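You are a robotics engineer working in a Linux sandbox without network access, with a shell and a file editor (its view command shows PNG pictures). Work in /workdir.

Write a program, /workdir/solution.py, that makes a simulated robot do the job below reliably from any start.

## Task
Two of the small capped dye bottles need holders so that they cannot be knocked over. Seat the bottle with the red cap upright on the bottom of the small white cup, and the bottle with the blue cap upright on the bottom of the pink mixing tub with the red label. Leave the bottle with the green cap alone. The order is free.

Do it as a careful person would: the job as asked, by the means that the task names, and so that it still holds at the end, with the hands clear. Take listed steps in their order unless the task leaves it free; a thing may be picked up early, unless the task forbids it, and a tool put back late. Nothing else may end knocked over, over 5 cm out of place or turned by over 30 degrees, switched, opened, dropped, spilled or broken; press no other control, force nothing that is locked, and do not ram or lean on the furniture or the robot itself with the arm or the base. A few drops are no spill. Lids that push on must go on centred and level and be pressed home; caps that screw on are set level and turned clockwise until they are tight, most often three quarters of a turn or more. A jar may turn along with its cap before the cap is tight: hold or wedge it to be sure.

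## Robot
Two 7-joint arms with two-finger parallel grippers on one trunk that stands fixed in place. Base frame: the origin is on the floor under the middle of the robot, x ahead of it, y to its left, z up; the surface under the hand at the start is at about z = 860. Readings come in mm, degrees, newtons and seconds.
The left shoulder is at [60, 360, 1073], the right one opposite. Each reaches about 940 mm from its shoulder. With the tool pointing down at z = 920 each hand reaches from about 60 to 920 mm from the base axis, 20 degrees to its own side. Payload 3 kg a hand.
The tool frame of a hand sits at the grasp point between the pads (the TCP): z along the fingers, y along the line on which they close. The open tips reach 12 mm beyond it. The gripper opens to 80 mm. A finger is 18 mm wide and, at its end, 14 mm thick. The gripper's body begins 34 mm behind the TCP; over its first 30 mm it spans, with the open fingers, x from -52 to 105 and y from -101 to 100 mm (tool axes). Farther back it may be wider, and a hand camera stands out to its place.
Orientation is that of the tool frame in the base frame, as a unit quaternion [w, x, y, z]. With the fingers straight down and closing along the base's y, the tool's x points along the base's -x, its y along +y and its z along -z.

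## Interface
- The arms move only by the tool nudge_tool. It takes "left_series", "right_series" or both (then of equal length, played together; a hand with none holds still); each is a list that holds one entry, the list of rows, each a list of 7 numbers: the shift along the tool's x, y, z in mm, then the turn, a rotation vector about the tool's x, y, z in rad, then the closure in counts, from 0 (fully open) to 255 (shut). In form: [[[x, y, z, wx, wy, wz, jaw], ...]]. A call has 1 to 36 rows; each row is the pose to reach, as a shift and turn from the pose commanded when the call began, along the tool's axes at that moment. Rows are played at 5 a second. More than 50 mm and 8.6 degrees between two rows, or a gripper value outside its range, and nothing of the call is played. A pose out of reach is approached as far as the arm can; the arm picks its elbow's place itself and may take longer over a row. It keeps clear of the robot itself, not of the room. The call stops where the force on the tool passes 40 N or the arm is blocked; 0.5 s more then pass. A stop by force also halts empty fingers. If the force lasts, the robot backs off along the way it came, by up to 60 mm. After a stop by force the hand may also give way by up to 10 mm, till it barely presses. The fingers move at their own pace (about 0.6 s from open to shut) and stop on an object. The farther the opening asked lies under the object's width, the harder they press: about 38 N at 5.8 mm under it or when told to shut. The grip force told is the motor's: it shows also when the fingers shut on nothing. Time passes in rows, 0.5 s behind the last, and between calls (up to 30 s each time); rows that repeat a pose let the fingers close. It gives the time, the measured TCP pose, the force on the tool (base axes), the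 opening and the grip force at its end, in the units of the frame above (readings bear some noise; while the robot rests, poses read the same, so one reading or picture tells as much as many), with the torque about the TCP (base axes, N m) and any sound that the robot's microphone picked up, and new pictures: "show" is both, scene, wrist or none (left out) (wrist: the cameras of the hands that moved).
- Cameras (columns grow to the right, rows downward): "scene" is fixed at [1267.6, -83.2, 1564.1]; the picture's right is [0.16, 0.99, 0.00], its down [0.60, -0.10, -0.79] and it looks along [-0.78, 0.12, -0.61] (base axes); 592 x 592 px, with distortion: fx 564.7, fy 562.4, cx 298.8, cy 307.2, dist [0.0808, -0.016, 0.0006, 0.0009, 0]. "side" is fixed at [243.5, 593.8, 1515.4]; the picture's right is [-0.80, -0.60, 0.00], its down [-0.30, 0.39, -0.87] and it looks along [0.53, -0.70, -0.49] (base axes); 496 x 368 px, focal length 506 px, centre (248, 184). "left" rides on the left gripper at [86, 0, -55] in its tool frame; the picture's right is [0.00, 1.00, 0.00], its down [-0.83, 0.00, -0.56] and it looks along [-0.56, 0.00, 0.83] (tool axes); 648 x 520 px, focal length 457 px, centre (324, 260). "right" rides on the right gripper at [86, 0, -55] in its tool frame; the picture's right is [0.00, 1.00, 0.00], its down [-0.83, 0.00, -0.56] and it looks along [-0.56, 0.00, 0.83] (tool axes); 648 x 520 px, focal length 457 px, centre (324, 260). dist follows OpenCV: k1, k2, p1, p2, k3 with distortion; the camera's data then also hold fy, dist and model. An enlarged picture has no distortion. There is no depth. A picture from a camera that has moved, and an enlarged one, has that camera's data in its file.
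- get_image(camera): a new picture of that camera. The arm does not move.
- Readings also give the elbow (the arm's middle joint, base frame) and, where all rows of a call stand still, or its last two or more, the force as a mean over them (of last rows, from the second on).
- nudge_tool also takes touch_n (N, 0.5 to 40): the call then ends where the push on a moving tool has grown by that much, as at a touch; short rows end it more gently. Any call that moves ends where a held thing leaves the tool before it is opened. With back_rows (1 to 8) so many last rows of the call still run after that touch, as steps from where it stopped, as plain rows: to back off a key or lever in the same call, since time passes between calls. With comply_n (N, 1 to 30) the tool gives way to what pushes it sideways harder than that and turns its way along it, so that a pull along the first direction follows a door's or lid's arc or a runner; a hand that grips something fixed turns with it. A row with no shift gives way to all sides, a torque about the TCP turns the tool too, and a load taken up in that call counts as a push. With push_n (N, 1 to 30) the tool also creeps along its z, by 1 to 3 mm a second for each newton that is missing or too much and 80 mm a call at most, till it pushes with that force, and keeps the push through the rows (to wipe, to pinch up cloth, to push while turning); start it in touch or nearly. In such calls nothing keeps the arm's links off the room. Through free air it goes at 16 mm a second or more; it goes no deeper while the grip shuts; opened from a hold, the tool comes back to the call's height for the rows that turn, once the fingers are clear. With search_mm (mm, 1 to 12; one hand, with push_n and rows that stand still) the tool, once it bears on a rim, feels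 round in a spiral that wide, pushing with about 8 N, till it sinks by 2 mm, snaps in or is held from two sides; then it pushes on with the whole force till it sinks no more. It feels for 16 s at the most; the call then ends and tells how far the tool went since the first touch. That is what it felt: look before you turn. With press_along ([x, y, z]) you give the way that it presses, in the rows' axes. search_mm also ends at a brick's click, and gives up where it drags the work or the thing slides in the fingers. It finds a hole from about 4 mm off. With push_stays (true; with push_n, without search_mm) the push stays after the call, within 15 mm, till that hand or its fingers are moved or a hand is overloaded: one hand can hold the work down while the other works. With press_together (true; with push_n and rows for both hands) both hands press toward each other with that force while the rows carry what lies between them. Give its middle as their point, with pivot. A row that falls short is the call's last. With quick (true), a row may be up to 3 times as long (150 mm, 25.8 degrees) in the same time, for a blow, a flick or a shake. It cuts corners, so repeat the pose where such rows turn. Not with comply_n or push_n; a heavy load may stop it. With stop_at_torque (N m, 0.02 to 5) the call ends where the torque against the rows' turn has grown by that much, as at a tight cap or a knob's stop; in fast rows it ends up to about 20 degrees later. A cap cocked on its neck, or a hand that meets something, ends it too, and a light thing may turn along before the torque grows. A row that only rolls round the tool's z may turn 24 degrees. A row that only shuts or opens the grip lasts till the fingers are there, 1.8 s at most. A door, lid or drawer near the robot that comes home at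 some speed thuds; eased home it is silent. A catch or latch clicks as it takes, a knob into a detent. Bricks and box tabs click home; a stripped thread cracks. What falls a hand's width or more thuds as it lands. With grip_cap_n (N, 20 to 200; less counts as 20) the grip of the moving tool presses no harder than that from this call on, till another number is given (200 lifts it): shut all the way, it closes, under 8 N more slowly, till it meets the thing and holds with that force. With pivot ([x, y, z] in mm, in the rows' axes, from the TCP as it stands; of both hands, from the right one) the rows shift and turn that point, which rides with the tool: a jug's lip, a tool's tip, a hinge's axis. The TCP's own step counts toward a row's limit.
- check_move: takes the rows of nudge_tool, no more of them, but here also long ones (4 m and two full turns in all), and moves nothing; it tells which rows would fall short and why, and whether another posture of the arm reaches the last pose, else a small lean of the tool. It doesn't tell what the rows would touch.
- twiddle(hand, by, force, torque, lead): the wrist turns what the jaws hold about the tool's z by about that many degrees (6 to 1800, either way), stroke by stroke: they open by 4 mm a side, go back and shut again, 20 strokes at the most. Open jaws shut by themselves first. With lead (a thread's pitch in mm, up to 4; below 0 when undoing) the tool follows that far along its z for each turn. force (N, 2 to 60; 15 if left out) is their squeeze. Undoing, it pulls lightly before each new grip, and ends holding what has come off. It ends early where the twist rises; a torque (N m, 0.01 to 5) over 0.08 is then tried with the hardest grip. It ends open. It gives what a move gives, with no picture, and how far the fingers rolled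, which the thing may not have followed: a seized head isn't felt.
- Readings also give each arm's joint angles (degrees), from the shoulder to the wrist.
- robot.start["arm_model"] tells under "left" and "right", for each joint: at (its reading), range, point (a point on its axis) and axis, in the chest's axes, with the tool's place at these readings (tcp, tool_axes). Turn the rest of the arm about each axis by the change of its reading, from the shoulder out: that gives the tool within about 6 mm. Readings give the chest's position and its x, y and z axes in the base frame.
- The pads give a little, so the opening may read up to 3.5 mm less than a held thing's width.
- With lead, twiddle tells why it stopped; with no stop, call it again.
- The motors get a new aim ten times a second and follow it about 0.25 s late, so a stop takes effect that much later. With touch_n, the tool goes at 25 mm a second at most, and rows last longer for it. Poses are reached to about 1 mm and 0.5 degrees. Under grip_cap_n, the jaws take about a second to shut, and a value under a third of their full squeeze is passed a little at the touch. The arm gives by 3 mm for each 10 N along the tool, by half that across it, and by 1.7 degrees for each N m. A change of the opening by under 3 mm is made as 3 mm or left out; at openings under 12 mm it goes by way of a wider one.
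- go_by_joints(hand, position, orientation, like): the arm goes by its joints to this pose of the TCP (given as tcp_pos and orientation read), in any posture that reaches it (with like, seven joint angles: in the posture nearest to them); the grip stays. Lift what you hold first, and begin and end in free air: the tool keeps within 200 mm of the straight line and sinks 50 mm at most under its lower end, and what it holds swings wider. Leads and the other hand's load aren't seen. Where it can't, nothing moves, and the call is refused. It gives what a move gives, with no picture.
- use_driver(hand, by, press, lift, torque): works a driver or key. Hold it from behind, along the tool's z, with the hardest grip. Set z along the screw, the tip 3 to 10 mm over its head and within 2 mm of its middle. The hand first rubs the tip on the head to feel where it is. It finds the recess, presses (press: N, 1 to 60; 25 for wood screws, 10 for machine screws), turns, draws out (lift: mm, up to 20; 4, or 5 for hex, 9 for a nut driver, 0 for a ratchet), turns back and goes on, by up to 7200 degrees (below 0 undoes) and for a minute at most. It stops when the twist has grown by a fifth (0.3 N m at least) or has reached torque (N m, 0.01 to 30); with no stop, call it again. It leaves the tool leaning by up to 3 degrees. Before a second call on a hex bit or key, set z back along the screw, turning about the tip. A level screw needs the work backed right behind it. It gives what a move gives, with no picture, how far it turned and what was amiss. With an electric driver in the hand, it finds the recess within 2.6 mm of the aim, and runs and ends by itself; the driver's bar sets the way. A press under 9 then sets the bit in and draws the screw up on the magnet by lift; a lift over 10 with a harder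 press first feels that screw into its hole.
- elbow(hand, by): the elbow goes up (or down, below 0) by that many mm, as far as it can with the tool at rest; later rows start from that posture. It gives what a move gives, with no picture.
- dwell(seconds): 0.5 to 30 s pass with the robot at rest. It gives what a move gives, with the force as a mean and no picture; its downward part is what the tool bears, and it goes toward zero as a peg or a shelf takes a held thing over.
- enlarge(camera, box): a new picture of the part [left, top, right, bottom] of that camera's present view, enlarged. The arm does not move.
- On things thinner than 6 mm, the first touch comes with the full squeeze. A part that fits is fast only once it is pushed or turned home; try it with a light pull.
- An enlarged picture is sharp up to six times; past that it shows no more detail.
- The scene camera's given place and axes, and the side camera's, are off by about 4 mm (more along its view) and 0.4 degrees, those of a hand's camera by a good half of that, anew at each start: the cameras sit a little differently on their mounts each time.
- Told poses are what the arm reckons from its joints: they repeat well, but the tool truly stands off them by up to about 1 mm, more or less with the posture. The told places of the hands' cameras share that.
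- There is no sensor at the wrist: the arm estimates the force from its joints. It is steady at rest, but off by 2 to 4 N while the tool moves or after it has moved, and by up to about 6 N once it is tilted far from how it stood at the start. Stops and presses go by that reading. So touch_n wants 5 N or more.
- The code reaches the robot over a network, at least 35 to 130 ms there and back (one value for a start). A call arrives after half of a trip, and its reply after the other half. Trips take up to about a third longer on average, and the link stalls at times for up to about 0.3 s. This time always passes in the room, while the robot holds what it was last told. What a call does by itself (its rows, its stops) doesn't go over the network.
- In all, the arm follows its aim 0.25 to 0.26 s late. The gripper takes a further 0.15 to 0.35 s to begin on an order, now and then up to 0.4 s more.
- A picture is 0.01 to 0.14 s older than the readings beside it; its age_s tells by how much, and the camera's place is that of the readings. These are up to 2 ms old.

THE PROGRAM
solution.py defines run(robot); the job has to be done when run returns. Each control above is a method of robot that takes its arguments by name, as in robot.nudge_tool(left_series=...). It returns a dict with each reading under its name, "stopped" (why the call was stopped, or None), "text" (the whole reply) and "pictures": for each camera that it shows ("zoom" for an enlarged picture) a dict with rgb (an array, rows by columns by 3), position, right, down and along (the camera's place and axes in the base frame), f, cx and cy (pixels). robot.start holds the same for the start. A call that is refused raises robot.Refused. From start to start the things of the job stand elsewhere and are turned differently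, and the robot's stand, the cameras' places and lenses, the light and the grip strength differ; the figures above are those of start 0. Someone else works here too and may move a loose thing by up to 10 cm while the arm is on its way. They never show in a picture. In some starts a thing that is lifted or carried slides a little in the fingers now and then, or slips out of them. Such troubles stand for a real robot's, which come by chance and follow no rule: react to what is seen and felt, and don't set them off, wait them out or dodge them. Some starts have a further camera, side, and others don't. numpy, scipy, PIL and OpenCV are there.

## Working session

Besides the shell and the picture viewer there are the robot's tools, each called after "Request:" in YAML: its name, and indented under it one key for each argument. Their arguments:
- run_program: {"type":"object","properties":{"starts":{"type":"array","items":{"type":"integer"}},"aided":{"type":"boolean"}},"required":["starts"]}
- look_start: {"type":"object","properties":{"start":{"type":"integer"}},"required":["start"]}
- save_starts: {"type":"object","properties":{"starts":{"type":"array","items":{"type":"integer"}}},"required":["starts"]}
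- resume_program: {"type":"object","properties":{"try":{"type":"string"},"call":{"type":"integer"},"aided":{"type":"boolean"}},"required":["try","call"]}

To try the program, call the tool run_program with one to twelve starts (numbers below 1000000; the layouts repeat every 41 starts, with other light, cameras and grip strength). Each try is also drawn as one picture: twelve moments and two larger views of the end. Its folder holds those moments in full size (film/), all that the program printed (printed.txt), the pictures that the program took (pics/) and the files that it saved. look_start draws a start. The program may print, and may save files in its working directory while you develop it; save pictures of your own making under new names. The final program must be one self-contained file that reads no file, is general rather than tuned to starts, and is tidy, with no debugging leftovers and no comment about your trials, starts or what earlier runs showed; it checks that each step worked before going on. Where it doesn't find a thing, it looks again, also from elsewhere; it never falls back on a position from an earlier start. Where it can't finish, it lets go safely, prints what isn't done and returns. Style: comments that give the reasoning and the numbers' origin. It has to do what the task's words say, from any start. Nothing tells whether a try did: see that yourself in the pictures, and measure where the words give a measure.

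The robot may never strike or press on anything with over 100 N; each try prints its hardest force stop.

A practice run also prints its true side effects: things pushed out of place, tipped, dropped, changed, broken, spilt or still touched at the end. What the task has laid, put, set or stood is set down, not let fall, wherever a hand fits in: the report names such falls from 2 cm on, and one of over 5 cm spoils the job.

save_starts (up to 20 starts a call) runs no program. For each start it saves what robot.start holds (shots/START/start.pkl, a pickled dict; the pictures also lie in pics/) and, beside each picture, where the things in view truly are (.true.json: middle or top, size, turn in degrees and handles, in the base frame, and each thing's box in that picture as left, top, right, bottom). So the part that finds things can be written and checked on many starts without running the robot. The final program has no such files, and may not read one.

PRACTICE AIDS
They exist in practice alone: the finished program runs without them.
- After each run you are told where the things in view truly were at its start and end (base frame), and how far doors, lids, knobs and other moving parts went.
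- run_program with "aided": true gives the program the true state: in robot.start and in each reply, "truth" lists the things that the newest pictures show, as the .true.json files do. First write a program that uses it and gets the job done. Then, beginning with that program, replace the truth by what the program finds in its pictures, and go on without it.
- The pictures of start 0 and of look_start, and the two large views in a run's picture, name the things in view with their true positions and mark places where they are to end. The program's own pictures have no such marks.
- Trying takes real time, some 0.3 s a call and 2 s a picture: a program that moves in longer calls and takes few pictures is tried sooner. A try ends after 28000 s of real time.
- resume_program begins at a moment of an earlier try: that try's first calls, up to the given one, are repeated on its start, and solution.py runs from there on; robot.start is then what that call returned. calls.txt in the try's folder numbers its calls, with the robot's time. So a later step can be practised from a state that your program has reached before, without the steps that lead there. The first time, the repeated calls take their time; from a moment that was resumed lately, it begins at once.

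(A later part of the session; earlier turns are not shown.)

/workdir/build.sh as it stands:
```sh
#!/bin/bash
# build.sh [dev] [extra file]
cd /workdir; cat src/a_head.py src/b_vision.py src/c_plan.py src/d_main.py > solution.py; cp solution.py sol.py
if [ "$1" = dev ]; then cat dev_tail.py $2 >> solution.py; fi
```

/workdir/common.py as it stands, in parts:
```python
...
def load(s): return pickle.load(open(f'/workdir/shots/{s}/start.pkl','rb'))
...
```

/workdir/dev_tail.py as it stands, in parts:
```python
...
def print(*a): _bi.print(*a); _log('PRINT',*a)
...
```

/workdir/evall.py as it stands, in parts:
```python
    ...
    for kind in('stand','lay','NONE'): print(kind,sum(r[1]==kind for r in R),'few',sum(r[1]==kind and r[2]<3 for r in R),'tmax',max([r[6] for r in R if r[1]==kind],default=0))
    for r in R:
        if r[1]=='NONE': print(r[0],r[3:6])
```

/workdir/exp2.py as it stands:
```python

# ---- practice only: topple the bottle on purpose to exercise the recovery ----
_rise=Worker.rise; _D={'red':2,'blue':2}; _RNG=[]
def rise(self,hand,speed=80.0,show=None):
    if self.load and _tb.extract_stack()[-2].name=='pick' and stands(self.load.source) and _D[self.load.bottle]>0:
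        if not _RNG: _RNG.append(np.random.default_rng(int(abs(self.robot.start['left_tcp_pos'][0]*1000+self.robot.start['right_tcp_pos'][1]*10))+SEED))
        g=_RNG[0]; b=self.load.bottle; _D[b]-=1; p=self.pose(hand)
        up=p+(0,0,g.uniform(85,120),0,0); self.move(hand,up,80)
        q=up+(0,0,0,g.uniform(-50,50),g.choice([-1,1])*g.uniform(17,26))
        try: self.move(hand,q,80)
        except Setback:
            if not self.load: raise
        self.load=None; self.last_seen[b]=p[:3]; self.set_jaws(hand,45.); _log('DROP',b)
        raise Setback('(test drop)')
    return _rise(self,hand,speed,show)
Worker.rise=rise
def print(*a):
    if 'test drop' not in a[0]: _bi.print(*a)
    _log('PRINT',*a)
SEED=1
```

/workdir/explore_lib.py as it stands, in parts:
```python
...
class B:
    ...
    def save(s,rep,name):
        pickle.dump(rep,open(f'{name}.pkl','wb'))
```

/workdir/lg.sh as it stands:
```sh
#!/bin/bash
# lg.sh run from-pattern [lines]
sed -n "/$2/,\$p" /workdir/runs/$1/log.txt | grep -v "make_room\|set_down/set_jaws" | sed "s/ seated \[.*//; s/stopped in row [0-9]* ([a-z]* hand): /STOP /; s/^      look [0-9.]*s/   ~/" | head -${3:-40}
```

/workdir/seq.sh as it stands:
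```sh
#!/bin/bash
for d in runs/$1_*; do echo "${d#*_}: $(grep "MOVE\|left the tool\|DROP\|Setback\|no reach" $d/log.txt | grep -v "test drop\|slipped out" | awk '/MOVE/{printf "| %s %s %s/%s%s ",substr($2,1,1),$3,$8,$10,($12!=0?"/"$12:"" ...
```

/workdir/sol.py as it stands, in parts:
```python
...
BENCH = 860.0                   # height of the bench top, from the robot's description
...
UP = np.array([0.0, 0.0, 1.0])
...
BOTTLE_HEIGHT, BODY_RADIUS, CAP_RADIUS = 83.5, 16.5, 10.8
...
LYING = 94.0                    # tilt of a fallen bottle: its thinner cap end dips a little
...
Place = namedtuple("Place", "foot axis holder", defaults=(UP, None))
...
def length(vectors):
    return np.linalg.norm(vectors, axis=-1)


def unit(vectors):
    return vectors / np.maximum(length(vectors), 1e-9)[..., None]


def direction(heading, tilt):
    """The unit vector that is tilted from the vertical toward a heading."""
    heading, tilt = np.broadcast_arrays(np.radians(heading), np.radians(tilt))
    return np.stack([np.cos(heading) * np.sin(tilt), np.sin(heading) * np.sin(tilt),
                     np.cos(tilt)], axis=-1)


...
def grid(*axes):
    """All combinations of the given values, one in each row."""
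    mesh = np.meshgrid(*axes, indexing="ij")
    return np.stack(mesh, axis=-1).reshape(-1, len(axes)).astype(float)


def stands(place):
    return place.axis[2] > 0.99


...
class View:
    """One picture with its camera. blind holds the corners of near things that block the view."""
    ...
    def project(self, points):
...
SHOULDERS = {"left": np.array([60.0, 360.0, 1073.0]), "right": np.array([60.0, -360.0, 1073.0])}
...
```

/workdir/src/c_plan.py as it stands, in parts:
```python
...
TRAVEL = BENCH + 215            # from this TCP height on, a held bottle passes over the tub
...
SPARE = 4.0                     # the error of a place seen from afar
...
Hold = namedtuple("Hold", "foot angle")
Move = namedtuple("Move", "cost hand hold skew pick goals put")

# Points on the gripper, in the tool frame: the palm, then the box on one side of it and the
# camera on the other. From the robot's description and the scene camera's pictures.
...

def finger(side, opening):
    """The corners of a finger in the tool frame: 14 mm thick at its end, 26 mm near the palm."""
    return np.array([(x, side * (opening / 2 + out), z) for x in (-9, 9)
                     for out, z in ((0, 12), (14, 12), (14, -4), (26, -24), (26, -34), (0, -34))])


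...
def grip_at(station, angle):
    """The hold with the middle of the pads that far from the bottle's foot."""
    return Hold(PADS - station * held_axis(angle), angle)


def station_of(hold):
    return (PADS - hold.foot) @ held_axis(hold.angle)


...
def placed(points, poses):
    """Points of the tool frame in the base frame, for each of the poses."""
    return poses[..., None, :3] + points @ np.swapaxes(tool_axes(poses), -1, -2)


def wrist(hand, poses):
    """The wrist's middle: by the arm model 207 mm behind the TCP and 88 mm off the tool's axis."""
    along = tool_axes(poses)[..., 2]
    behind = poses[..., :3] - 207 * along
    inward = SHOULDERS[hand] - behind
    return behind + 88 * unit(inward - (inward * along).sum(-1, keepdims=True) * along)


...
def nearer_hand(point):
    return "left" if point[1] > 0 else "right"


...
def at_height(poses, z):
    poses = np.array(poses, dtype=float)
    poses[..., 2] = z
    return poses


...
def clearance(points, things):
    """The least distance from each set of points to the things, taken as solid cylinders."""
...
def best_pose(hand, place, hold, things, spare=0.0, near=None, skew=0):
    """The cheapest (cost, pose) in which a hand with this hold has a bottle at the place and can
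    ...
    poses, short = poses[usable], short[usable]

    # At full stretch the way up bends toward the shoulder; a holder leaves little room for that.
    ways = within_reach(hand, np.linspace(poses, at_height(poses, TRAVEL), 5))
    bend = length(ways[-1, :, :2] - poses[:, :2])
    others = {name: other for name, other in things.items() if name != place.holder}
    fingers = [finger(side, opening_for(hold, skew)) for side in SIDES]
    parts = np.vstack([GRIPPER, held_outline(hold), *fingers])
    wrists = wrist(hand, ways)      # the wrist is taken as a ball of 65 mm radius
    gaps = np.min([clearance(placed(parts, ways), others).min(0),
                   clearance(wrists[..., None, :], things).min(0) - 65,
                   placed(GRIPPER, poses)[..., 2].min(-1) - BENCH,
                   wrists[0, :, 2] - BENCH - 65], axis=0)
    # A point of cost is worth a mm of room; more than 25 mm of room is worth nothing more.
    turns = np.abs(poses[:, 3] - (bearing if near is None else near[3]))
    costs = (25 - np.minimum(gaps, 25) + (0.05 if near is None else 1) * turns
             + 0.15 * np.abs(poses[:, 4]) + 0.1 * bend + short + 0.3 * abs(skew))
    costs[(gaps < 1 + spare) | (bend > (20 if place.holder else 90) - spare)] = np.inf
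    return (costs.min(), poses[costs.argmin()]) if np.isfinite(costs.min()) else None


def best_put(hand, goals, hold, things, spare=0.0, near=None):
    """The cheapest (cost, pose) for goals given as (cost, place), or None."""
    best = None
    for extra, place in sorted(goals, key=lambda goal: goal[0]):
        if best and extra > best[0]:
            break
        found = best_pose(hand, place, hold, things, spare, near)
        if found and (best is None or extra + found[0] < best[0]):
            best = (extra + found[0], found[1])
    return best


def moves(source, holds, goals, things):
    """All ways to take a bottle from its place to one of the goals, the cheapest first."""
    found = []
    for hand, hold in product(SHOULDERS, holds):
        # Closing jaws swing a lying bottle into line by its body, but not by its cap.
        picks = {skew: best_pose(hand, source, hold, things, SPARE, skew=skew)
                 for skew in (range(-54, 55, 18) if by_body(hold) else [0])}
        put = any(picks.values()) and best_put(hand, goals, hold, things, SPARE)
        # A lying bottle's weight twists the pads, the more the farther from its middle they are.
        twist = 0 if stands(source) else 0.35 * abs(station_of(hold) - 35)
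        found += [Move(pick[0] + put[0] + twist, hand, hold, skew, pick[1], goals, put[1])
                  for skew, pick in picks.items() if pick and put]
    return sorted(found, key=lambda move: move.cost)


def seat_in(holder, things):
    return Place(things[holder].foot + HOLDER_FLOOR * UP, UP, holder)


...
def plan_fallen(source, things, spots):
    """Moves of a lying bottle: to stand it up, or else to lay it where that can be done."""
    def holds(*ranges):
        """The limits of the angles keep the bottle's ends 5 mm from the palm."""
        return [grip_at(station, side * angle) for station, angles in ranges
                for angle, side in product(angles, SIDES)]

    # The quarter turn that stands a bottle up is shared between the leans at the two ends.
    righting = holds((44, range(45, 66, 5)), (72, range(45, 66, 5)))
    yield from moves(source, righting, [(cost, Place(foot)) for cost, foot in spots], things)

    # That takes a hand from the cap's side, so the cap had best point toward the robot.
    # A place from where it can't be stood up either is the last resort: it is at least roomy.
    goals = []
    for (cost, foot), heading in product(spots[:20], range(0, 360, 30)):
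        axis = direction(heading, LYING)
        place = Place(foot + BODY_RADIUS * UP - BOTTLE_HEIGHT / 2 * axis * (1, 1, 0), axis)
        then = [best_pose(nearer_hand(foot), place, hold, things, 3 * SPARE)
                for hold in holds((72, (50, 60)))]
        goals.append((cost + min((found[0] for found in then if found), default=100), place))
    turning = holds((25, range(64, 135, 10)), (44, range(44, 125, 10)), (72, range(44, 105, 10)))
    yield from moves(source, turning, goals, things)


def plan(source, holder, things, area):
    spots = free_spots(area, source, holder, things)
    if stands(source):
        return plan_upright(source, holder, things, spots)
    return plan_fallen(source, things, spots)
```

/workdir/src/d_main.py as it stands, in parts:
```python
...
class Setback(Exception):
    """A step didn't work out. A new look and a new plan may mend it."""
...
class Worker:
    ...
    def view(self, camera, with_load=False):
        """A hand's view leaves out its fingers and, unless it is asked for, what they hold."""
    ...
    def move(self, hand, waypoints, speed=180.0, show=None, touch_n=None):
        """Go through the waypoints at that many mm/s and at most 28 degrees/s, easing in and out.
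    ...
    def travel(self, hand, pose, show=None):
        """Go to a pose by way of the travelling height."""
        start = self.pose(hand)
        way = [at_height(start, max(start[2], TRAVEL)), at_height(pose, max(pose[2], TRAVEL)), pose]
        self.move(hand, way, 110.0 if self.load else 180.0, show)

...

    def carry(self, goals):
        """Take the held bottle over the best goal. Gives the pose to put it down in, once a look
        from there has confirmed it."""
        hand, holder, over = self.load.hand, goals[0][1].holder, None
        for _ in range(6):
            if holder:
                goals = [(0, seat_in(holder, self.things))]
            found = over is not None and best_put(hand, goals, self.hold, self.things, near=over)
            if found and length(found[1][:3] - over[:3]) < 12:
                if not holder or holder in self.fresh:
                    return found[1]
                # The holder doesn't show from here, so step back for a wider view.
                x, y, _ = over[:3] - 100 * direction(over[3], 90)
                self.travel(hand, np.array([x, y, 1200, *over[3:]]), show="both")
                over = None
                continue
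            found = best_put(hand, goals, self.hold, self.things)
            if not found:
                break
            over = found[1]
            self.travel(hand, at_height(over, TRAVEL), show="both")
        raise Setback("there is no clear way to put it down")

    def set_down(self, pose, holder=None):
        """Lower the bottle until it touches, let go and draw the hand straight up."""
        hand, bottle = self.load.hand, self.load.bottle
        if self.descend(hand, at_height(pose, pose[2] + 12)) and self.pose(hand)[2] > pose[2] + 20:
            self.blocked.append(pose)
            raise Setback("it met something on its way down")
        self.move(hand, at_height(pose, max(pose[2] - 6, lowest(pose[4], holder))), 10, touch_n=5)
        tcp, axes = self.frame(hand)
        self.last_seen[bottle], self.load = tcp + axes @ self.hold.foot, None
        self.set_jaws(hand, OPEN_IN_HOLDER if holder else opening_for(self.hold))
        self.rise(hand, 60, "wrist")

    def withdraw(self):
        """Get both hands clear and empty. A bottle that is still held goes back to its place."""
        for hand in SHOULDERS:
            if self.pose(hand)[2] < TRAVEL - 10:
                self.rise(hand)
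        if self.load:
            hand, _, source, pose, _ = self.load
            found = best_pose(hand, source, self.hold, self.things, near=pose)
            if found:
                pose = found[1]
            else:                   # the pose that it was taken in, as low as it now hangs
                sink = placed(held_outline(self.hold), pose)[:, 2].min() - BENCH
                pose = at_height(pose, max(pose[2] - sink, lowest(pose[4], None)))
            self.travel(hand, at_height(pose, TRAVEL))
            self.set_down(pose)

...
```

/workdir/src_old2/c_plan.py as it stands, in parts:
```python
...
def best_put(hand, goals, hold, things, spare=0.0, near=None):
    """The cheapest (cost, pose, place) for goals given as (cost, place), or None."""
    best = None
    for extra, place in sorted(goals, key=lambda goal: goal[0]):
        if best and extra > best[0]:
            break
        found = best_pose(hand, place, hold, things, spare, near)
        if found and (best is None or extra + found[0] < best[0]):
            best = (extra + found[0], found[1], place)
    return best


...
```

```bash
cd /workdir && ./seq.sh 014 | sed 's/pick\/rise\/rise/L/g; s/pick\/rise/L/g'; for s in 61 63 64; do grep -B5 "no clear way" runs/014_start$s/log.txt | grep "HOLD\|MOVE" | cut -c1-170; done
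```

```text
start57: | r seat 72/6 X(L z1002,) | r seat 72/6 D | r stand 72/-65 | r seat 72/0 | b seat 78/9 D | b stand 72/-65 | b seat 78/3 X(L z983,) | b seat 78/3 
start58: | r seat 72/12 D | r lay 25/94/-18 | r stand 72/60 | r seat 72/0 D | r stand 44/-65 | r seat 72/0 X(L z981,) | r seat 72/0 | b seat 77/0 X(L z1005,) | b stand 44/-65/54 S! | b lay 25/104 X(L z943,) | b stand 72/-65 X(L z980,) | b lay 44/94 X(L z935,) | b lay 44/94 X(L z925,) | b lay 44/94 X(L z972,) | b lay 44/94 | b stand 72/55 | b seat 77/0 D | b stand 44/-65 | b seat 77/0 
start59: | r seat 72/12 D | r seat 72/12 D | r lay 44/114 | r stand 72/55 | r seat 72/0 | b seat 77/0 X(L z1039,) | b stand 44/-65/18 | b seat 77/0 X(L z997,) | b seat 77/0 
start60: | r seat 72/15 D | r stand 72/55 | r seat 72/6 D | r stand 44/-65/36 | r seat 72/6 | b seat 78/9 D | b stand 44/-65 | b seat 77/0 D | b lay 44/94 | b stand 72/55 | b seat 77/0 
start61: | r seat 72/0 D | r stand 44/-65/-18 X(L z920,) | r stand 44/-65 X(L z996,) | r stand 44/-65 | r seat 72/0 D | r stand 44/-65 S! | r stand 44/-65 | r seat 72/0 X(L z980,) | r seat 72/0 | b seat 77/0 D | b stand 44/-65 | b seat 77/0 D | b stand 44/-65 X(L z943,) | b stand 44/-65 X(L z947,) | b stand 44/-65 | b seat 77/0 
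start62: | r seat 72/18 D | b seat 78/6 D | b stand 72/65 | b seat 78/6 D | b stand 44/-65 | b seat 78/6 
start63: | r seat 72/0 D | r stand 44/-65/18 | r seat 72/0 X(L z999,) | r lay 44/94 S! | r lay 44/94 S! | r lay 44/94 S! | r lay 44/94 S! | r lay 44/94 | r stand 72/60 | r seat 72/0 | b seat 78/9 D | b stand 44/-65 | b seat 77/0 D | b stand 44/-65/18 S! | b stand 44/-65/18 | b seat 77/0 X(L z998,) | b seat 77/0 
start64: | r seat 72/0 X(L z988,) | r seat 72/0 D nr nr | r lay 25/94/-36 X(L z944,) | r stand 44/-65/18 S! | r stand 44/-65/18 | r seat 72/0 | b seat 77/0 X(L z1051,) nr nr | b stand 44/-65/-36 | b seat 77/0 D | b stand 44/-65/18 | b seat 77/0 X(L z999,) | b seat 77/0 
      look 0.2s HOLD st 43.7 x -0.1 ang -65.0, err [-3.8, -2.4, 1.4] tilt 94/95 seated []
      look 0.9s cup e0.8/5, HOLD st 46.5 x -0.1 ang -72.5, err [-3.1, -3.0, 2.7] tilt 7/3 seated []
      look 0.8s cup e1.8/14, HOLD st 43.7 x -0.8 ang 94.0, err [2.8, 1.0, 1.7] tilt 94/93 seated []
      look 0.9s cup e1.6/14, HOLD st 43.7 x -0.8 ang 94.0, err [3.2, 0.3, 0.8] tilt 94/93 seated []
      look 0.8s cup e0.8/11, HOLD st 43.7 x -0.8 ang 94.0, err [2.4, 0.2, 0.7] tilt 94/93 seated []
      look 0.8s cup e1.7/12, HOLD st 44.3 x 0.9 ang 94.0, err [1.0, 1.2, -0.0] tilt 94/93 seated []
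      look 0.8s cup e1.4/14, HOLD st 44.3 x 0.9 ang 94.0, err [1.0, 1.1, 0.1] tilt 94/93 seated []
      look 0.9s cup e1.9/16, HOLD st 44.3 x 0.9 ang 94.0, err [1.0, 1.0, 0.1] tilt 94/93 seated []
      look 0.8s cup e0.8/11, HOLD st 43.6 x -0.2 ang 94.0, err [2.5, 0.9, 0.6] tilt 94/93 seated []
      look 0.8s cup e1.7/14, HOLD st 43.6 x -0.2 ang 94.0, err [1.8, 1.0, 0.5] tilt 94/93 seated []
      look 0.9s cup e0.8/11, HOLD st 43.6 x -0.2 ang 94.0, err [1.9, 1.0, 1.3] tilt 94/93 seated []
      look 0.8s cup e0.9/11, HOLD st 43.9 x -0.2 ang 94.0, err [1.6, 0.5, 0.1] tilt 94/93 seated []
      look 0.8s cup e1.4/13, HOLD st 43.9 x -0.2 ang 94.0, err [1.7, 1.3, -0.4] tilt 94/93 seated []
      look 0.7s cup e2.0/14, HOLD st 43.9 x -0.2 ang 94.0, err [1.8, 0.3, 0.4] tilt 94/94 seated []
      look 0.3s tub e1.8/8, HOLD st 43.9 x -0.5 ang -65.0, err [0.5, 6.9, -0.3] tilt 94/95 seated ['red']
      look 0.7s tub e1.3/5, green e1.3/12, HOLD st 43.9 x -0.5 ang -73.0, err [2.3, -0.2, 7.2] tilt 8/4 seated ['red']
      look 0.2s HOLD st 43.6 x 0.2 ang -74.2, err [-5.0, -2.9, -0.8] tilt 103/98 seated []
```

```bash
cd /workdir && ./lg.sh 014_start58 "MOVE blue stand right cost .* skew 54" 34 | cut -c1-200; python - <<'EOF'
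import pickle,glob,re
for f in sorted(glob.glob('/workdir/runs/014_start58/r*.pkl')):
    r=pickle.load(open(f,'rb')); t=r['all'].get('tub'); 
    s=(t['centre'],t['yaw']) if t else None
    if s!=globals().get('last'): print(f[-8:],r['time_s'],s)
    last=s
EOF
```

```text
r001.pkl 2.6 ([686.0, -86.0, 918.0], -98.0)
r071.pkl 481.9 ([683.0, -95.0, 918.0], -97.0)
```

```bash
cd /workdir && ./lg.sh 014_start58 "skew 54" 30 | cut -c1-200; grep -B12 " r71 " runs/014_start58/log.txt | cut -c1-170
```

```text
MOVE blue stand left cost 78 st 44 ang -65 skew 54 [749, 134, 877, -134, 29] [703, 113, 906, -106, -65] 0.5s
 256.0 n73 r38 pick left [748, 132, 942, -135, 29] w79.9 F1.3 
   ~ blue e5.5/9
 260.4 n74 r39 pick left [753, 134, 891, -133, 29] w79.9 F1.1 STOP the force on the tool changed
 262.0 n75 r40 pick left [753, 133, 878, -133, 29] w79.9 F1.5 
   ~ 
 264.0 n76 r- pick/set_jaws left [753, 132, 877, -133, 29] w27.0 F2.3 
 267.6 n77 r41 pick/rise/rise left [748, 134, 1075, -133, 29] w27.0 F-1.1 
   ~ tub e0.6/9, HOLD st 42.9 x -0.5 ang -65.0, err [16.1, 12.6, -0.0] tilt 94/93
 272.7 n78 r42 carry left [702, 111, 1075, -106, -65] w27.0 F-1.5 
   ~ cup e1.1/4, HOLD st 42.9 x -0.5 ang -45.5, err [2.4, -3.5, 22.3] tilt 19/8
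 277.7 n79 r- set_down left [704, 114, 998, -106, -46] w27.0 F-0.9 
 281.8 n80 r- set_down left [702, 112, 929, -106, -46] w27.0 F0.5 STOP the force on the tool changed
 283.2 n81 r- set_down left [702, 113, 929, -105, -45] w27.0 F-0.2 STOP the force on the tool changed 
PRINT Setback with the blue bottle: it met something on its way down.
 286.2 n82 r- withdraw/rise/rise left [702, 113, 1076, -106, -45] w27.0 F0.4 
 290.4 n83 r- withdraw left [748, 134, 1075, -133, 29] w27.0 F-1.3 
 295.1 n84 r- withdraw/set_down left [753, 134, 989, -133, 29] w27.0 F1.8 
 299.7 n85 r- withdraw/set_down left [752, 134, 904, -133, 29] w27.0 F0.3 
 302.7 n86 r- withdraw/set_down left [753, 133, 885, -133, 29] w27.0 F0.3 
 308.6 n88 r43 withdraw/set_down/rise/rise left [748, 135, 1076, -133, 29] w48.2 F-0.8 
   ~ tub e0.8/9
 314.1 n89 r44 find left [649, 131, 1150, -21, 0] w79.9 F1.8 
   ~ tub e1.9/7, blue e1.9/6 NEW[735, 120] lying 38
MOVE blue lay right cost 32 st 25 ang 104 skew 0 [721, 110, 879, 38, 10] [695, -369, 879, -60, 10] 2.5s
 326.9 n91 r45 pick right [721, 110, 944, 37, 10] w47.9 F1.1 
   ~ blue e2.2/4
 331.6 n92 r46 pick right [721, 110, 878, 39, 10] w47.9 F0.5 
   ~ 
 333.2 n93 r- pick/set_jaws right [721, 110, 878, 39, 10] w30.2 F0.5 
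      look 0.2s HOLD st 44.2 x 0.4 ang 94.0, err [3.0, -1.1, 0.2] tilt 94/93 seated ['red']
 453.4 n126 r68 carry left [704, 114, 1075, -90, 0] w29.2 F0.2 
      look 0.7s HOLD st 44.2 x 0.4 ang 94.0, err [-1.5, -4.3, 0.6] tilt 94/93 seated ['red']
 458.9 n127 r- set_down left [704, 113, 982, -90, 0] w29.2 F-0.1 
 463.7 n128 r- set_down left [704, 114, 890, -90, 0] w29.2 F0.4 
 466.6 n129 r- set_down left [704, 113, 878, -90, 0] w29.2 F0.4 stopped in row 10 (left hand): the force on the tool changed
 467.7 n130 r- set_down/set_jaws left [704, 113, 878, -90, 0] w48.2 F0.2 
 472.1 n131 r69 set_down/rise/rise left [704, 114, 1074, -90, 0] w48.2 F0.7 
      look 0.3s tub e1.4/7, blue e3.5/5 NEW[708, 117] lying -89 seated ['red']
MOVE blue stand left cost 56 st 72 ang 55 skew 0 [708, 84, 877, -89, -39] [701, 118, 934, -41, 55] 1.7s
 477.4 n132 r70 pick left [708, 84, 942, -89, -39] w39.2 F-1.0 
      look 0.7s blue e3.8/3 seated ['red']
 481.9 n133 r71 pick left [708, 84, 877, -89, -39] w39.2 F-0.5 
```

```bash
cd /workdir && python - <<'EOF'
import pickle,numpy as np,cv2,glob
from PIL import Image
from sol import *
from scipy.spatial.transform import Rotation as Ro
ims=[]
for f,c,h in (('014_start58/r070','scene','left'),('011_start43/r003','scene','left'),('011_start47/r008','scene','right')):
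    r=pickle.load(open(f'runs/{f}.pkl','rb')); p=r['pictures'][c]; v=View(p); w,x,y,z=r[h+'_orientation']; A=Ro.from_quat([x,y,z,w]).as_matrix(); t=np.array(r[h+'_tcp_pos'])
    u0,v0=v.project(t-120*A[:,2]); K=3; x0=int(np.clip(u0-75,0,592-150)); y0=int(np.clip(v0-95,0,592-190))
    im=cv2.resize(p['rgb'][y0:y0+190,x0:x0+150],None,fx=K,fy=K,interpolation=cv2.INTER_CUBIC)
    for zz in(-100,-140,-180,-220):
        for a in np.arange(24)*np.pi/12:
            u,vv=v.project(t+A@np.array([50*np.cos(a),50*np.sin(a),zz])); cv2.circle(im,(int((u-x0)*K),int((vv-y0)*K)),2,(255,0,0) if a==0 else (0,0,255) if abs(a-np.pi/2)<.01 else (0,255,0),-1 if a not in(0,np.pi/2) else 3)
    ims.append(im)
Image.fromarray(np.hstack(ims)).save('view/t.png')
EOF
```

```text
(no output)
```

View /workdir/view/t.png

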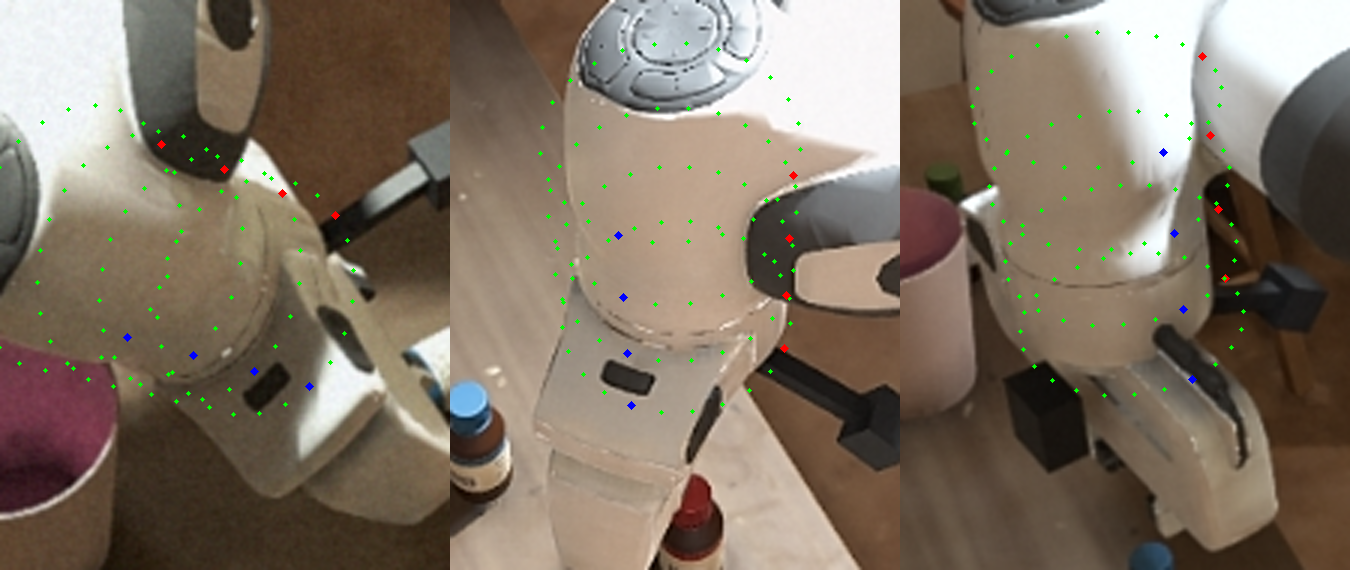

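```bash
cd /workdir && python - <<'EOF'
import pickle,numpy as np,cv2,glob
from PIL import Image
from sol import *
from scipy.spatial.transform import Rotation as Ro
C=[]
for f in glob.glob('runs/01[124]_*/r*.pkl'):
    r=pickle.load(open(f,'rb'))
    for c in('scene','side'):
        if c not in r['pictures']: continue
        p=r['pictures'][c]; v=View(p)
        for h in SHOULDERS:
            w,x,y,z=r[h+'_orientation']; A=Ro.from_quat([x,y,z,w]).as_matrix(); t=np.array(r[h+'_tcp_pos']); q=t+A@(-50,0,-120)
            u,vv=v.project(q); H,W=p['rgb'].shape[:2]
            if 60<u<W-60 and 60<vv<H-60: C.append((abs(unit(q-v.eye)@A[:,1]),f,c,h,length(q-v.eye)))
C.sort(reverse=True); ims=[]; used=set()
for s,f,c,h,d in C:
    if (f[:16],h) in used: continue
    used.add((f[:16],h)); print(round(s,2),f,c,h,round(d))
    r=pickle.load(open(f,'rb')); p=r['pictures'][c]; v=View(p); w,x,y,z=r[h+'_orientation']; A=Ro.from_quat([x,y,z,w]).as_matrix(); t=np.array(r[h+'_tcp_pos'])
    X,Z=np.meshgrid(np.arange(-130,130,.6),np.arange(-280,30,.6)); u,vv=v.project(t+np.stack([X,0*X,Z],-1)@A.T)
    im=cv2.remap(p['rgb'],(u-.5).astype('f4'),(vv-.5).astype('f4'),cv2.INTER_CUBIC)
    for x in range(-120,130,20):
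        for z in range(-280,30,20): cv2.circle(im,(int((x+130)/.6),int((z+280)/.6)),3 if x%100==0 and z%100==0 else 1,(255,0,0) if x%100==0 and z%100==0 else (0,255,0),-1)
    ims.append(im)
    if len(ims)==3: break
Image.fromarray(np.hstack(ims)).save('view/t.png')
EOF
```

```text
0.98 runs/014_start62/r073.pkl scene right 865
0.94 runs/014_start60/r028.pkl scene right 628
0.93 runs/014_start57/r031.pkl scene right 1257
```

View /workdir/view/t.png

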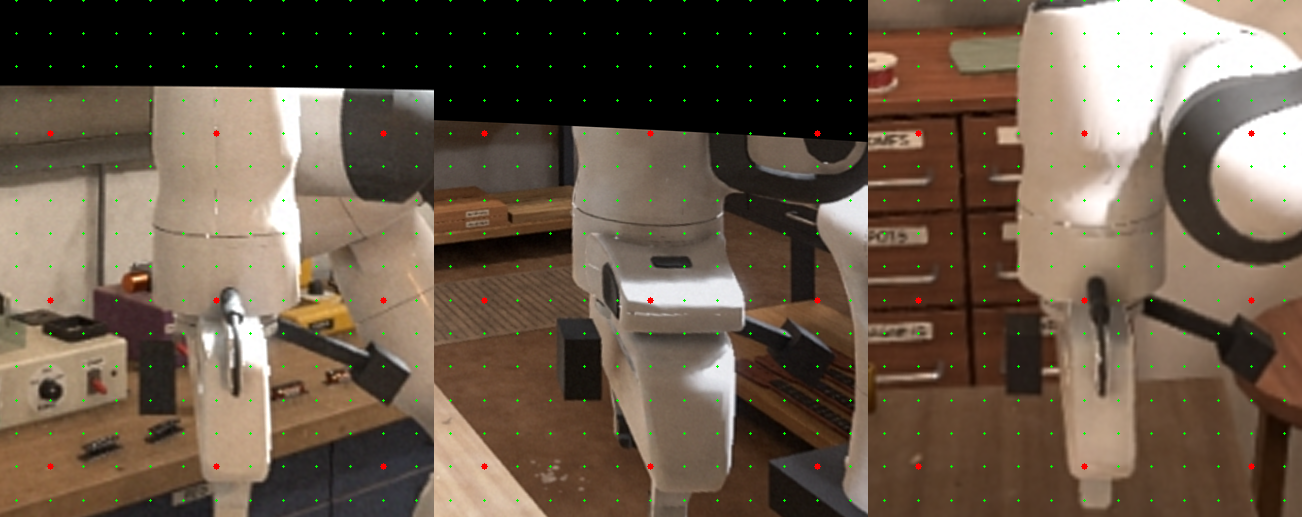

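```bash
cd /workdir && python - <<'EOF'
p='src/c_plan.py'; s=open(p).read()
old=s[s.index('# Points on the gripper'):s.index('def finger(')]
new='''# The hand in the tool frame, from the robot's description and the scene camera's pictures.
# Points on the palm and the bulge over it, then on the box at one side and the camera at the other.
GRIPPER = np.array(
    [(side * x, y, z) for x, z in ((16, -34), (20, -42), (25, -75), (32, -105), (32, -135))
     for side in SIDES for y in np.linspace(-101, 101, 15)]
    + [(x, y, z) for x, z in ((-52, -42), (-31, -42), (-52, -82), (50, -72), (74, -58), (93, -46),
                              (107, -67)) for y in (-21, 0, 21)], dtype=float)
COLUMN = grid([0], [0], range(-240, -100, 20))      # the axis of the column that carries them
COLUMN_RADIUS, WRIST_RADIUS = 47.0, 63.0


'''
s=s.replace(old,new)
s=s.replace('''    wrists = wrist(hand, ways)      # the wrist is taken as a ball of 65 mm radius
    gaps = np.min([clearance(placed(parts, ways), others).min(0),
                   clearance(wrists[..., None, :], things).min(0) - 65,
                   placed(GRIPPER, poses)[..., 2].min(-1) - BENCH,
                   wrists[0, :, 2] - BENCH - 65], axis=0)
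''','''    wrists = wrist(hand, ways)
    gaps = np.min([clearance(placed(parts, ways), others).min(0),
                   clearance(placed(COLUMN, ways), things).min(0) - COLUMN_RADIUS,
                   clearance(wrists[..., None, :], things).min(0) - WRIST_RADIUS,
                   placed(GRIPPER, poses)[..., 2].min(-1) - BENCH,
                   wrists[0, :, 2] - BENCH - WRIST_RADIUS], axis=0)
''')
s=s.replace("+ 0.1 * bend + short + 0.3 * abs(skew))","+ 0.1 * bend + short + skew ** 2 / 80)")
s=s.replace('''    """The cheapest (cost, pose) for goals given as (cost, place), or None."""''','''    """The cheapest (cost, pose, place) for goals given as (cost, place), or None."""''')
s=s.replace("best = (extra + found[0], found[1])","best = (extra + found[0], found[1], place)")
s=s.replace('''        # A lying bottle's weight twists the pads, the more the farther from its middle they are.
        twist = 0 if stands(source) else 0.35 * abs(station_of(hold) - 35)
        found += [Move(pick[0] + put[0] + twist, hand, hold, skew, pick[1], goals, put[1])
''','''        # With its cap toward the camera a bottle shows end on, and is placed less exactly.
        unsure = 10 if hold.angle < -40 else 0
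        found += [Move(pick[0] + put[0] + unsure, hand, hold, skew, pick[1], goals, put[1])
''')
old=s[s.index('    # The quarter turn that stands'):s.index('def plan(source')]
new='''    # The quarter turn that stands a bottle up is shared between the leans at the two ends.
    righting = holds((44, range(45, 66, 5)), (72, range(45, 66, 5)))
    direct = moves(source, righting, [(cost, Place(foot)) for cost, foot in spots], things)

    # A place to lay it costs what standing it up from there will cost, and 15 for the extra move.
    # One from where that can't be done either is the last resort: it is at least roomy.
    goals, hold = [], grip_at(72, 55)
    for cost, foot in spots[:20]:
        hand = nearer_hand(foot)
        put = best_pose(hand, Place(foot), hold, things, SPARE)
        for axis in direction(np.arange(0, 360, 30), LYING):
            place = Place(foot + BODY_RADIUS * UP - BOTTLE_HEIGHT / 2 * axis * (1, 1, 0), axis)
            pick = put and best_pose(hand, place, hold, things, 3 * SPARE)
            goals.append((cost + (15 + pick[0] + put[0] if pick else 200), place))
    turning = holds((25, range(64, 135, 10)), (44, range(44, 125, 10)), (72, range(44, 105, 10)))
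    return sorted(direct + moves(source, turning, goals, things), key=lambda move: move.cost)


'''
s=s.replace(old,new)
open(p,'w').write(s)

p='src/d_main.py'; s=open(p).read()
old=s[s.index('    def carry('):s.index('    def set_down(')]
new='''    def aim(self, goals, near=None):
        """The best (pose, place) to put the held bottle down, or None. If need be it is put down
        8 degrees askew: it rights itself from more than twice that."""
        for askew in (0, 8, -8):
            hold = Hold(self.hold.foot, self.hold.angle + askew)
            found = best_put(self.load.hand, goals, hold, self.things, near=near)
            if found:
                return found[1:]
        return None

    def carry(self, goals):
        """Take the held bottle over the best goal. Gives the pose to put it down in, once a look
        from there has confirmed it."""
        hand, holder = self.load.hand, goals[0][1].holder
        for _ in range(5):
            found = self.aim([(0, seat_in(holder, self.things))] if holder else goals)
            if not found:
                break
            over, place = found
            self.travel(hand, at_height(over, TRAVEL), show="both")
            found = self.aim([(0, seat_in(holder, self.things) if holder else place)], near=over)
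            if found and length(found[0][:3] - over[:3]) < 15:
                if not holder or holder in self.fresh:
                    return found[0]
                # The holder doesn't show from here, so step back for a wider view.
                x, y, _ = over[:3] - 100 * direction(over[3], 90)
                self.travel(hand, np.array([x, y, 1200, *over[3:]]), show="both")
        raise Setback("there is no clear way to put it down")

'''
s=s.replace(old,new)
s=s.replace('''            found = best_pose(hand, source, self.hold, self.things, near=pose)
            if found:
                pose = found[1]
''','''            found = self.aim([(0, source)], near=pose)
            if found:
                pose = found[0]
''')
open(p,'w').write(s)
p='evall.py'; s=open(p).read()
s=s.replace("    for r in R:\n","    print(np.percentile([r[7] for r in R if r[1]!='NONE'],[10,50,90,97]).round())\n    for r in R:\n")
open(p,'w').write(s)
EOF
./build.sh dev exp2.py; awk 'length>100{print FILENAME":"FNR": "length}' src/*.py; python evall.py 200; cat evalp.py
```

```text
stand 85 few 0 tmax 12.3
lay 106 few 3 tmax 6.5
NONE 9 few 9 tmax 1.2
[ 34.  54.  89. 113.]
44 (array([723.,  20.]), -87, 25)
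60 (array([715., -80.]), -170, 19)
84 (array([ 588., -141.]), 144, 27)
87 (array([692.,  95.]), 102, 29)
121 (array([872., -89.]), -73, 141)
128 (array([ 744., -522.]), 71, 23)
160 (array([927., -39.]), 32, 138)
174 (array([ 566., -119.]), 120, 22)
181 (array([902., -59.]), 32, 144)
from common import *
import time, sol
from sol import *
for s in starts():
    T=truth(s); things={n:Place(np.r_[p,860.]) for n,p in T.items()}
    feet=np.array(list(T.values())); c=feet.mean(0)
    area=((max(c[0]-45,feet[:,0].min()),feet[:,1].min()-60),(min(c[0]+45,feet[:,0].max()),feet[:,1].max()+60))
    o=[]
    for b,h in JOBS.items():
        t=time.time(); ob={n:p for n,p in things.items() if n!=b}
        m=next(plan(things[b],h,ob,area),None)
        o.append(f"{b} {'seat' if m.goals[0][1].holder else 'RELAY'} {m.hand[0]} c{m.cost:.0f} a{m.hold.angle} y{m.pick[3]:.0f}/{m.put[3]:.0f} z{m.pick[2]-860:.0f}/{m.put[2]-864:.0f} {time.time()-t:.1f}s" if m else b+' NONE')
        del things[b]
    print(s,' | '.join(o))
```

```bash
cd /workdir && sed -i 's/^    area=.*/    area=area_round([p.foot for p in things.values()])/' evalp.py && python evalp.py | awk '{ if ($0 ~ /RELAY|NONE/ || NR<3) print }'; sed -i 's/^SEED=1/SEED=2/' exp2.py; ./build.sh dev exp2.py
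```

```text
0 red seat r c2 a3 y25/37 z76/76 1.4s | blue seat l c3 a9 y-20/-40 z82/82 0.5s
1 red seat l c0 a0 y-11/15 z76/76 0.8s | blue seat r c12 a18 y-8/22 z82/86 0.3s
5 red seat l c4 a9 y-24/6 z76/76 0.7s | blue RELAY r c17 a30 y20/-5 z75/71 0.5s
10 red seat l c0 a0 y-21/-4 z76/76 0.8s | blue RELAY r c15 a25 y22/-4 z76/72 0.6s
```

Request:
run_program:
  starts: [65,66,67,68,69,70,83,85]
  aided: true

```text
start 65: the program ran to its end; ended at 332 s after 98 calls; force stops 0; side effects: dye ocean broken; picture: runs/015_start65/film.png
truly, at the start (base frame, mm): cherry dye bottle middle [600.0, 22.0, 902.0], turned 157.0 degrees; mixing cup middle [643.0, 169.0, 900.0], turned -106.0 degrees; ocean dye bottle middle [564.0, -168.0, 902.0], turned 178.0 degrees; stained mixing tub middle [612.0, -77.0, 918.0], turned 89.0 degrees; moss dye bottle middle [650.0, -405.0, 902.0], turned -90.0 degrees
truly, at the end (base frame, mm): cherry dye bottle middle [639.0, 166.0, 906.0], turned -122.0 degrees; mixing cup middle [640.0, 165.0, 900.0], turned -104.0 degrees; ocean dye bottle middle [7322.0, -55411.0, -60035.0], turned 50.0 degrees; stained mixing tub middle [612.0, -77.0, 918.0], turned 89.0 degrees; moss dye bottle middle [650.0, -405.0, 902.0], turned -90.0 degrees
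truly, parts that move: frets drawer slides from 0 (shut) to 320 (open) mm: 0 at the start, 0 to 0 on the way, 0 at the end; bridges drawer slides from 0 (shut) to 320 (open) mm: 0 at the start, 0 to 0 on the way, 0 at the end; knobs drawer slides from 0 (shut) to 320 (open) mm: 0 at the start, 0 to 0 on the way, 0 at the end; tuners drawer slides from 0 (shut) to 320 (open) mm: 0 at the start, 0 to 0 on the way, 0 at the end
Setback with the red bottle: it slipped out of the fingers.
Setback with the blue bottle: it slipped out of the fingers.
Not done: the blue bottle isn't in the tub; no camera shows it on the bench or upright in the tub.

start 66: the program ran to its end; ended at 277 s after 89 calls; force stops 0; side effects: none; picture: runs/015_start66/film.png
truly, at the start (base frame, mm): cherry dye bottle middle [845.0, -63.0, 902.0], turned 126.0 degrees; mixing cup middle [797.0, 220.0, 900.0], turned -120.0 degrees; ocean dye bottle middle [698.0, -265.0, 902.0], turned -96.0 degrees; stained mixing tub middle [684.0, -372.0, 918.0], turned -168.0 degrees; moss dye bottle middle [700.0, -539.0, 902.0], turned -90.0 degrees; dry rosewood bridge middle [890.0, -390.0, 867.0], turned -93.0 degrees
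truly, at the end (base frame, mm): cherry dye bottle middle [796.0, 221.0, 906.0], turned 93.0 degrees; mixing cup middle [797.0, 220.0, 900.0], turned -120.0 degrees; ocean dye bottle middle [717.0, -456.0, 906.0], turned -74.0 degrees; stained mixing tub middle [720.0, -455.0, 918.0], turned -166.0 degrees
truly, parts that move: frets drawer slides from 0 (shut) to 320 (open) mm: 0 at the start, 0 to 0 on the way, 0 at the end; bridges drawer slides from 0 (shut) to 320 (open) mm: 0 at the start, 0 to 0 on the way, 0 at the end; branding press die slides from 0 (shut) to 22 (open) mm: 0 at the start, 0 to 0 on the way, 0 at the end; branding press sliding table slides from 0 (shut) to 140 (open) mm: 0 at the start, 0 to 0 on the way, 0 at the end; thickness gauge zero button slides from 0 (shut) to 4 (open) mm: -0 at the start, -0 to -0 on the way, -0 at the end; fret press ram slides from 0 (shut) to 22 (open) mm: 0 at the start, 0 to 0 on the way, 0 at the end; branding press switch turns from 0 (shut) to 44 (open) degrees: -0 at the start, -0 to -0 on the way, -0 at the end; fret press sliding table slides from 0 (shut) to 130 (open) mm: 0 at the start, 0 to 0 on the way, 0 at the end
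Both bottles stand upright in their holders.

start 67: the program ran to its end; ended at 408 s after 136 calls; force stops 0; side effects: none; picture: runs/015_start67/film.png
truly, at the start (base frame, mm): cherry dye bottle middle [673.0, 187.0, 902.0], turned 158.0 degrees; mixing cup middle [790.0, 268.0, 900.0], turned -18.0 degrees; ocean dye bottle middle [721.0, 120.0, 902.0], turned -10.0 degrees; stained mixing tub middle [745.0, -21.0, 918.0], turned -71.0 degrees; moss dye bottle middle [750.0, -180.0, 902.0], turned -90.0 degrees
truly, at the end (base frame, mm): cherry dye bottle middle [789.0, 268.0, 906.0], turned 22.0 degrees; mixing cup middle [790.0, 268.0, 900.0], turned -18.0 degrees; ocean dye bottle middle [746.0, -24.0, 906.0], turned -30.0 degrees; stained mixing tub middle [745.0, -21.0, 918.0], turned -71.0 degrees
truly, parts that move: frets drawer slides from 0 (shut) to 320 (open) mm: 0 at the start, 0 to 0 on the way, 0 at the end; nuts drawer slides from 0 (shut) to 320 (open) mm: 0 at the start, 0 to 0 on the way, 0 at the end; bridges drawer slides from 0 (shut) to 320 (open) mm: 0 at the start, 0 to 0 on the way, 0 at the end; knobs drawer slides from 0 (shut) to 320 (open) mm: 0 at the start, 0 to 0 on the way, 0 at the end; tuners drawer slides from 0 (shut) to 320 (open) mm: 0 at the start, 0 to 0 on the way, 0 at the end; plates drawer slides from 0 (shut) to 320 (open) mm: 0 at the start, 0 to 0 on the way, 0 at the end
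Setback with the red bottle: it slipped out of the fingers.
Setback with the red bottle: the left hand fell short (stopped in row 2 (left hand): the held thing left the tool; the commanded pose is now the measured one).
Setback with the red bottle: it isn't between the pads.
Setback with the red bottle: it isn't between the pads.
Setback with the red bottle: it slipped out of the fingers.
Both bottles stand upright in their holders.

start 68: the program ran to its end; ended at 515 s after 160 calls; force stops 0; side effects: none; picture: runs/015_start68/film.png
truly, at the start (base frame, mm): cherry dye bottle middle [846.0, -76.0, 902.0], turned 3.0 degrees; mixing cup middle [629.0, 105.0, 900.0], turned 93.0 degrees; ocean dye bottle middle [720.0, 49.0, 902.0], turned -77.0 degrees; stained mixing tub middle [702.0, -193.0, 918.0], turned -167.0 degrees; moss dye bottle middle [749.0, -370.0, 902.0], turned -90.0 degrees
truly, at the end (base frame, mm): cherry dye bottle middle [627.0, 105.0, 906.0], turned -99.0 degrees; mixing cup middle [629.0, 105.0, 900.0], turned 93.0 degrees; ocean dye bottle middle [703.0, -193.0, 906.0], turned -175.0 degrees; stained mixing tub middle [702.0, -193.0, 918.0], turned -167.0 degrees
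truly, parts that move: frets drawer slides from 0 (shut) to 320 (open) mm: 0 at the start, 0 to 0 on the way, 0 at the end; bridges drawer slides from 0 (shut) to 320 (open) mm: 0 at the start, 0 to 0 on the way, 0 at the end; thickness gauge zero button slides from 0 (shut) to 4 (open) mm: -0 at the start, -0 to -0 on the way, -0 at the end; branding press die slides from 0 (shut) to 22 (open) mm: 0 at the start, 0 to 0 on the way, 0 at the end; branding press sliding table slides from 0 (shut) to 140 (open) mm: 0 at the start, 0 to 0 on the way, 0 at the end; nuts drawer slides from 0 (shut) to 320 (open) mm: 0 at the start, 0 to 0 on the way, 0 at the end; knobs drawer slides from 0 (shut) to 320 (open) mm: 0 at the start, 0 to 0 on the way, 0 at the end; wire bender crank turns from 0 (shut) to 360 (open) degrees: 0 at the start, 0 to 0 on the way, 0 at the end
Both bottles stand upright in their holders.

start 69: the program ran to its end; ended at 259 s after 86 calls; force stops 0; side effects: none; picture: runs/015_start69/film.png
truly, at the start (base frame, mm): cherry dye bottle middle [737.0, 156.0, 902.0], turned 88.0 degrees; mixing cup middle [805.0, 73.0, 900.0], turned -155.0 degrees; ocean dye bottle middle [655.0, -108.0, 902.0], turned 36.0 degrees; stained mixing tub middle [790.0, -239.0, 918.0], turned -92.0 degrees
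truly, at the end (base frame, mm): cherry dye bottle middle [805.0, 72.0, 906.0], turned -80.0 degrees; mixing cup middle [805.0, 72.0, 900.0], turned -155.0 degrees; ocean dye bottle middle [789.0, -240.0, 906.0], turned -61.0 degrees; stained mixing tub middle [790.0, -239.0, 918.0], turned -92.0 degrees
truly, parts that move: nuts drawer slides from 0 (shut) to 320 (open) mm: 0 at the start, 0 to 0 on the way, 0 at the end; frets drawer slides from 0 (shut) to 320 (open) mm: 0 at the start, 0 to 0 on the way, 0 at the end; knobs drawer slides from 0 (shut) to 320 (open) mm: 0 at the start, 0 to 0 on the way, 0 at the end; bridges drawer slides from 0 (shut) to 320 (open) mm: 0 at the start, 0 to 0 on the way, 0 at the end; fret press sliding table slides from 0 (shut) to 130 (open) mm: 0 at the start, 0 to 0 on the way, 0 at the end; branding press switch turns from 0 (shut) to 44 (open) degrees: -0 at the start, -0 to -0 on the way, -0 at the end; branding press die slides from 0 (shut) to 22 (open) mm: 0 at the start, 0 to 0 on the way, 0 at the end; branding press sliding table slides from 0 (shut) to 140 (open) mm: 0 at the start, 0 to 0 on the way, 0 at the end
Both bottles stand upright in their holders.

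start 70: the program ran to its end; ended at 430 s after 125 calls; force stops 0; side effects: dye cherry broken; picture: runs/015_start70/film.png
truly, at the start (base frame, mm): cherry dye bottle middle [645.0, -90.0, 902.0], turned -158.0 degrees; mixing cup middle [700.0, 266.0, 900.0], turned 147.0 degrees; ocean dye bottle middle [813.0, -350.0, 902.0], turned 23.0 degrees; stained mixing tub middle [703.0, -299.0, 918.0], turned -66.0 degrees; moss dye bottle middle [700.0, -441.0, 902.0], turned -90.0 degrees
truly, at the end (base frame, mm): cherry dye bottle middle [7389.0, -47417.0, -60000.0], turned 69.0 degrees; mixing cup middle [700.0, 266.0, 900.0], turned 147.0 degrees; ocean dye bottle middle [677.0, -288.0, 906.0], turned 150.0 degrees; stained mixing tub middle [676.0, -286.0, 918.0], turned -74.0 degrees
truly, parts that move: frets drawer slides from 0 (shut) to 320 (open) mm: 0 at the start, 0 to 0 on the way, 0 at the end; bridges drawer slides from 0 (shut) to 320 (open) mm: 0 at the start, 0 to 0 on the way, 0 at the end; tuners drawer slides from 0 (shut) to 320 (open) mm: 0 at the start, 0 to 0 on the way, 0 at the end; plates drawer slides from 0 (shut) to 320 (open) mm: 0 at the start, 0 to 0 on the way, 0 at the end
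Not done: the red bottle isn't in the cup; no camera shows it on the bench or upright in the cup.

start 83: the program ran to its end; ended at 307 s after 98 calls; force stops 0; side effects: none; picture: runs/015_start83/film.png
truly, at the start (base frame, mm): cherry dye bottle middle [720.0, 229.0, 902.0], turned 36.0 degrees; mixing cup middle [754.0, 543.0, 900.0], turned -122.0 degrees; ocean dye bottle middle [844.0, -36.0, 902.0], turned -38.0 degrees; stained mixing tub middle [690.0, -111.0, 918.0], turned 93.0 degrees; moss dye bottle middle [750.0, -287.0, 902.0], turned -90.0 degrees
truly, at the end (base frame, mm): cherry dye bottle middle [754.0, 542.0, 906.0], turned -54.0 degrees; mixing cup middle [754.0, 543.0, 900.0], turned -121.0 degrees; ocean dye bottle middle [691.0, -111.0, 906.0], turned 50.0 degrees; stained mixing tub middle [690.0, -111.0, 918.0], turned 93.0 degrees
truly, parts that move: frets drawer slides from 0 (shut) to 320 (open) mm: 0 at the start, 0 to 0 on the way, 0 at the end; knobs drawer slides from 0 (shut) to 320 (open) mm: 0 at the start, 0 to 0 on the way, 0 at the end; bridges drawer slides from 0 (shut) to 320 (open) mm: 0 at the start, 0 to 0 on the way, 0 at the end; branding press sliding table slides from 0 (shut) to 140 (open) mm: 0 at the start, 0 to 0 on the way, 0 at the end; tuners drawer slides from 0 (shut) to 320 (open) mm: 0 at the start, 0 to 0 on the way, 0 at the end; plates drawer slides from 0 (shut) to 320 (open) mm: 0 at the start, 0 to 0 on the way, 0 at the end
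Both bottles stand upright in their holders.

start 85: the program ran to its end; ended at 453 s after 136 calls; force stops 0; side effects: none; picture: runs/015_start85/film.png
truly, at the start (base frame, mm): cherry dye bottle middle [706.0, -216.0, 902.0], turned -14.0 degrees; mixing cup middle [730.0, -45.0, 900.0], turned 7.0 degrees; ocean dye bottle middle [767.0, -240.0, 902.0], turned 88.0 degrees; stained mixing tub middle [785.0, -407.0, 918.0], turned -111.0 degrees
truly, at the end (base frame, mm): cherry dye bottle middle [729.0, -43.0, 906.0], turned 153.0 degrees; mixing cup middle [730.0, -45.0, 900.0], turned 7.0 degrees; ocean dye bottle middle [786.0, -407.0, 906.0], turned 141.0 degrees; stained mixing tub middle [785.0, -407.0, 918.0], turned -111.0 degrees
truly, parts that move: frets drawer slides from 0 (shut) to 320 (open) mm: 0 at the start, 0 to 0 on the way, 0 at the end; bridges drawer slides from 0 (shut) to 320 (open) mm: 0 at the start, 0 to 0 on the way, 0 at the end; nuts drawer slides from 0 (shut) to 320 (open) mm: 0 at the start, 0 to 0 on the way, 0 at the end; knobs drawer slides from 0 (shut) to 320 (open) mm: 0 at the start, 0 to 0 on the way, 0 at the end
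Both bottles stand upright in their holders.
```

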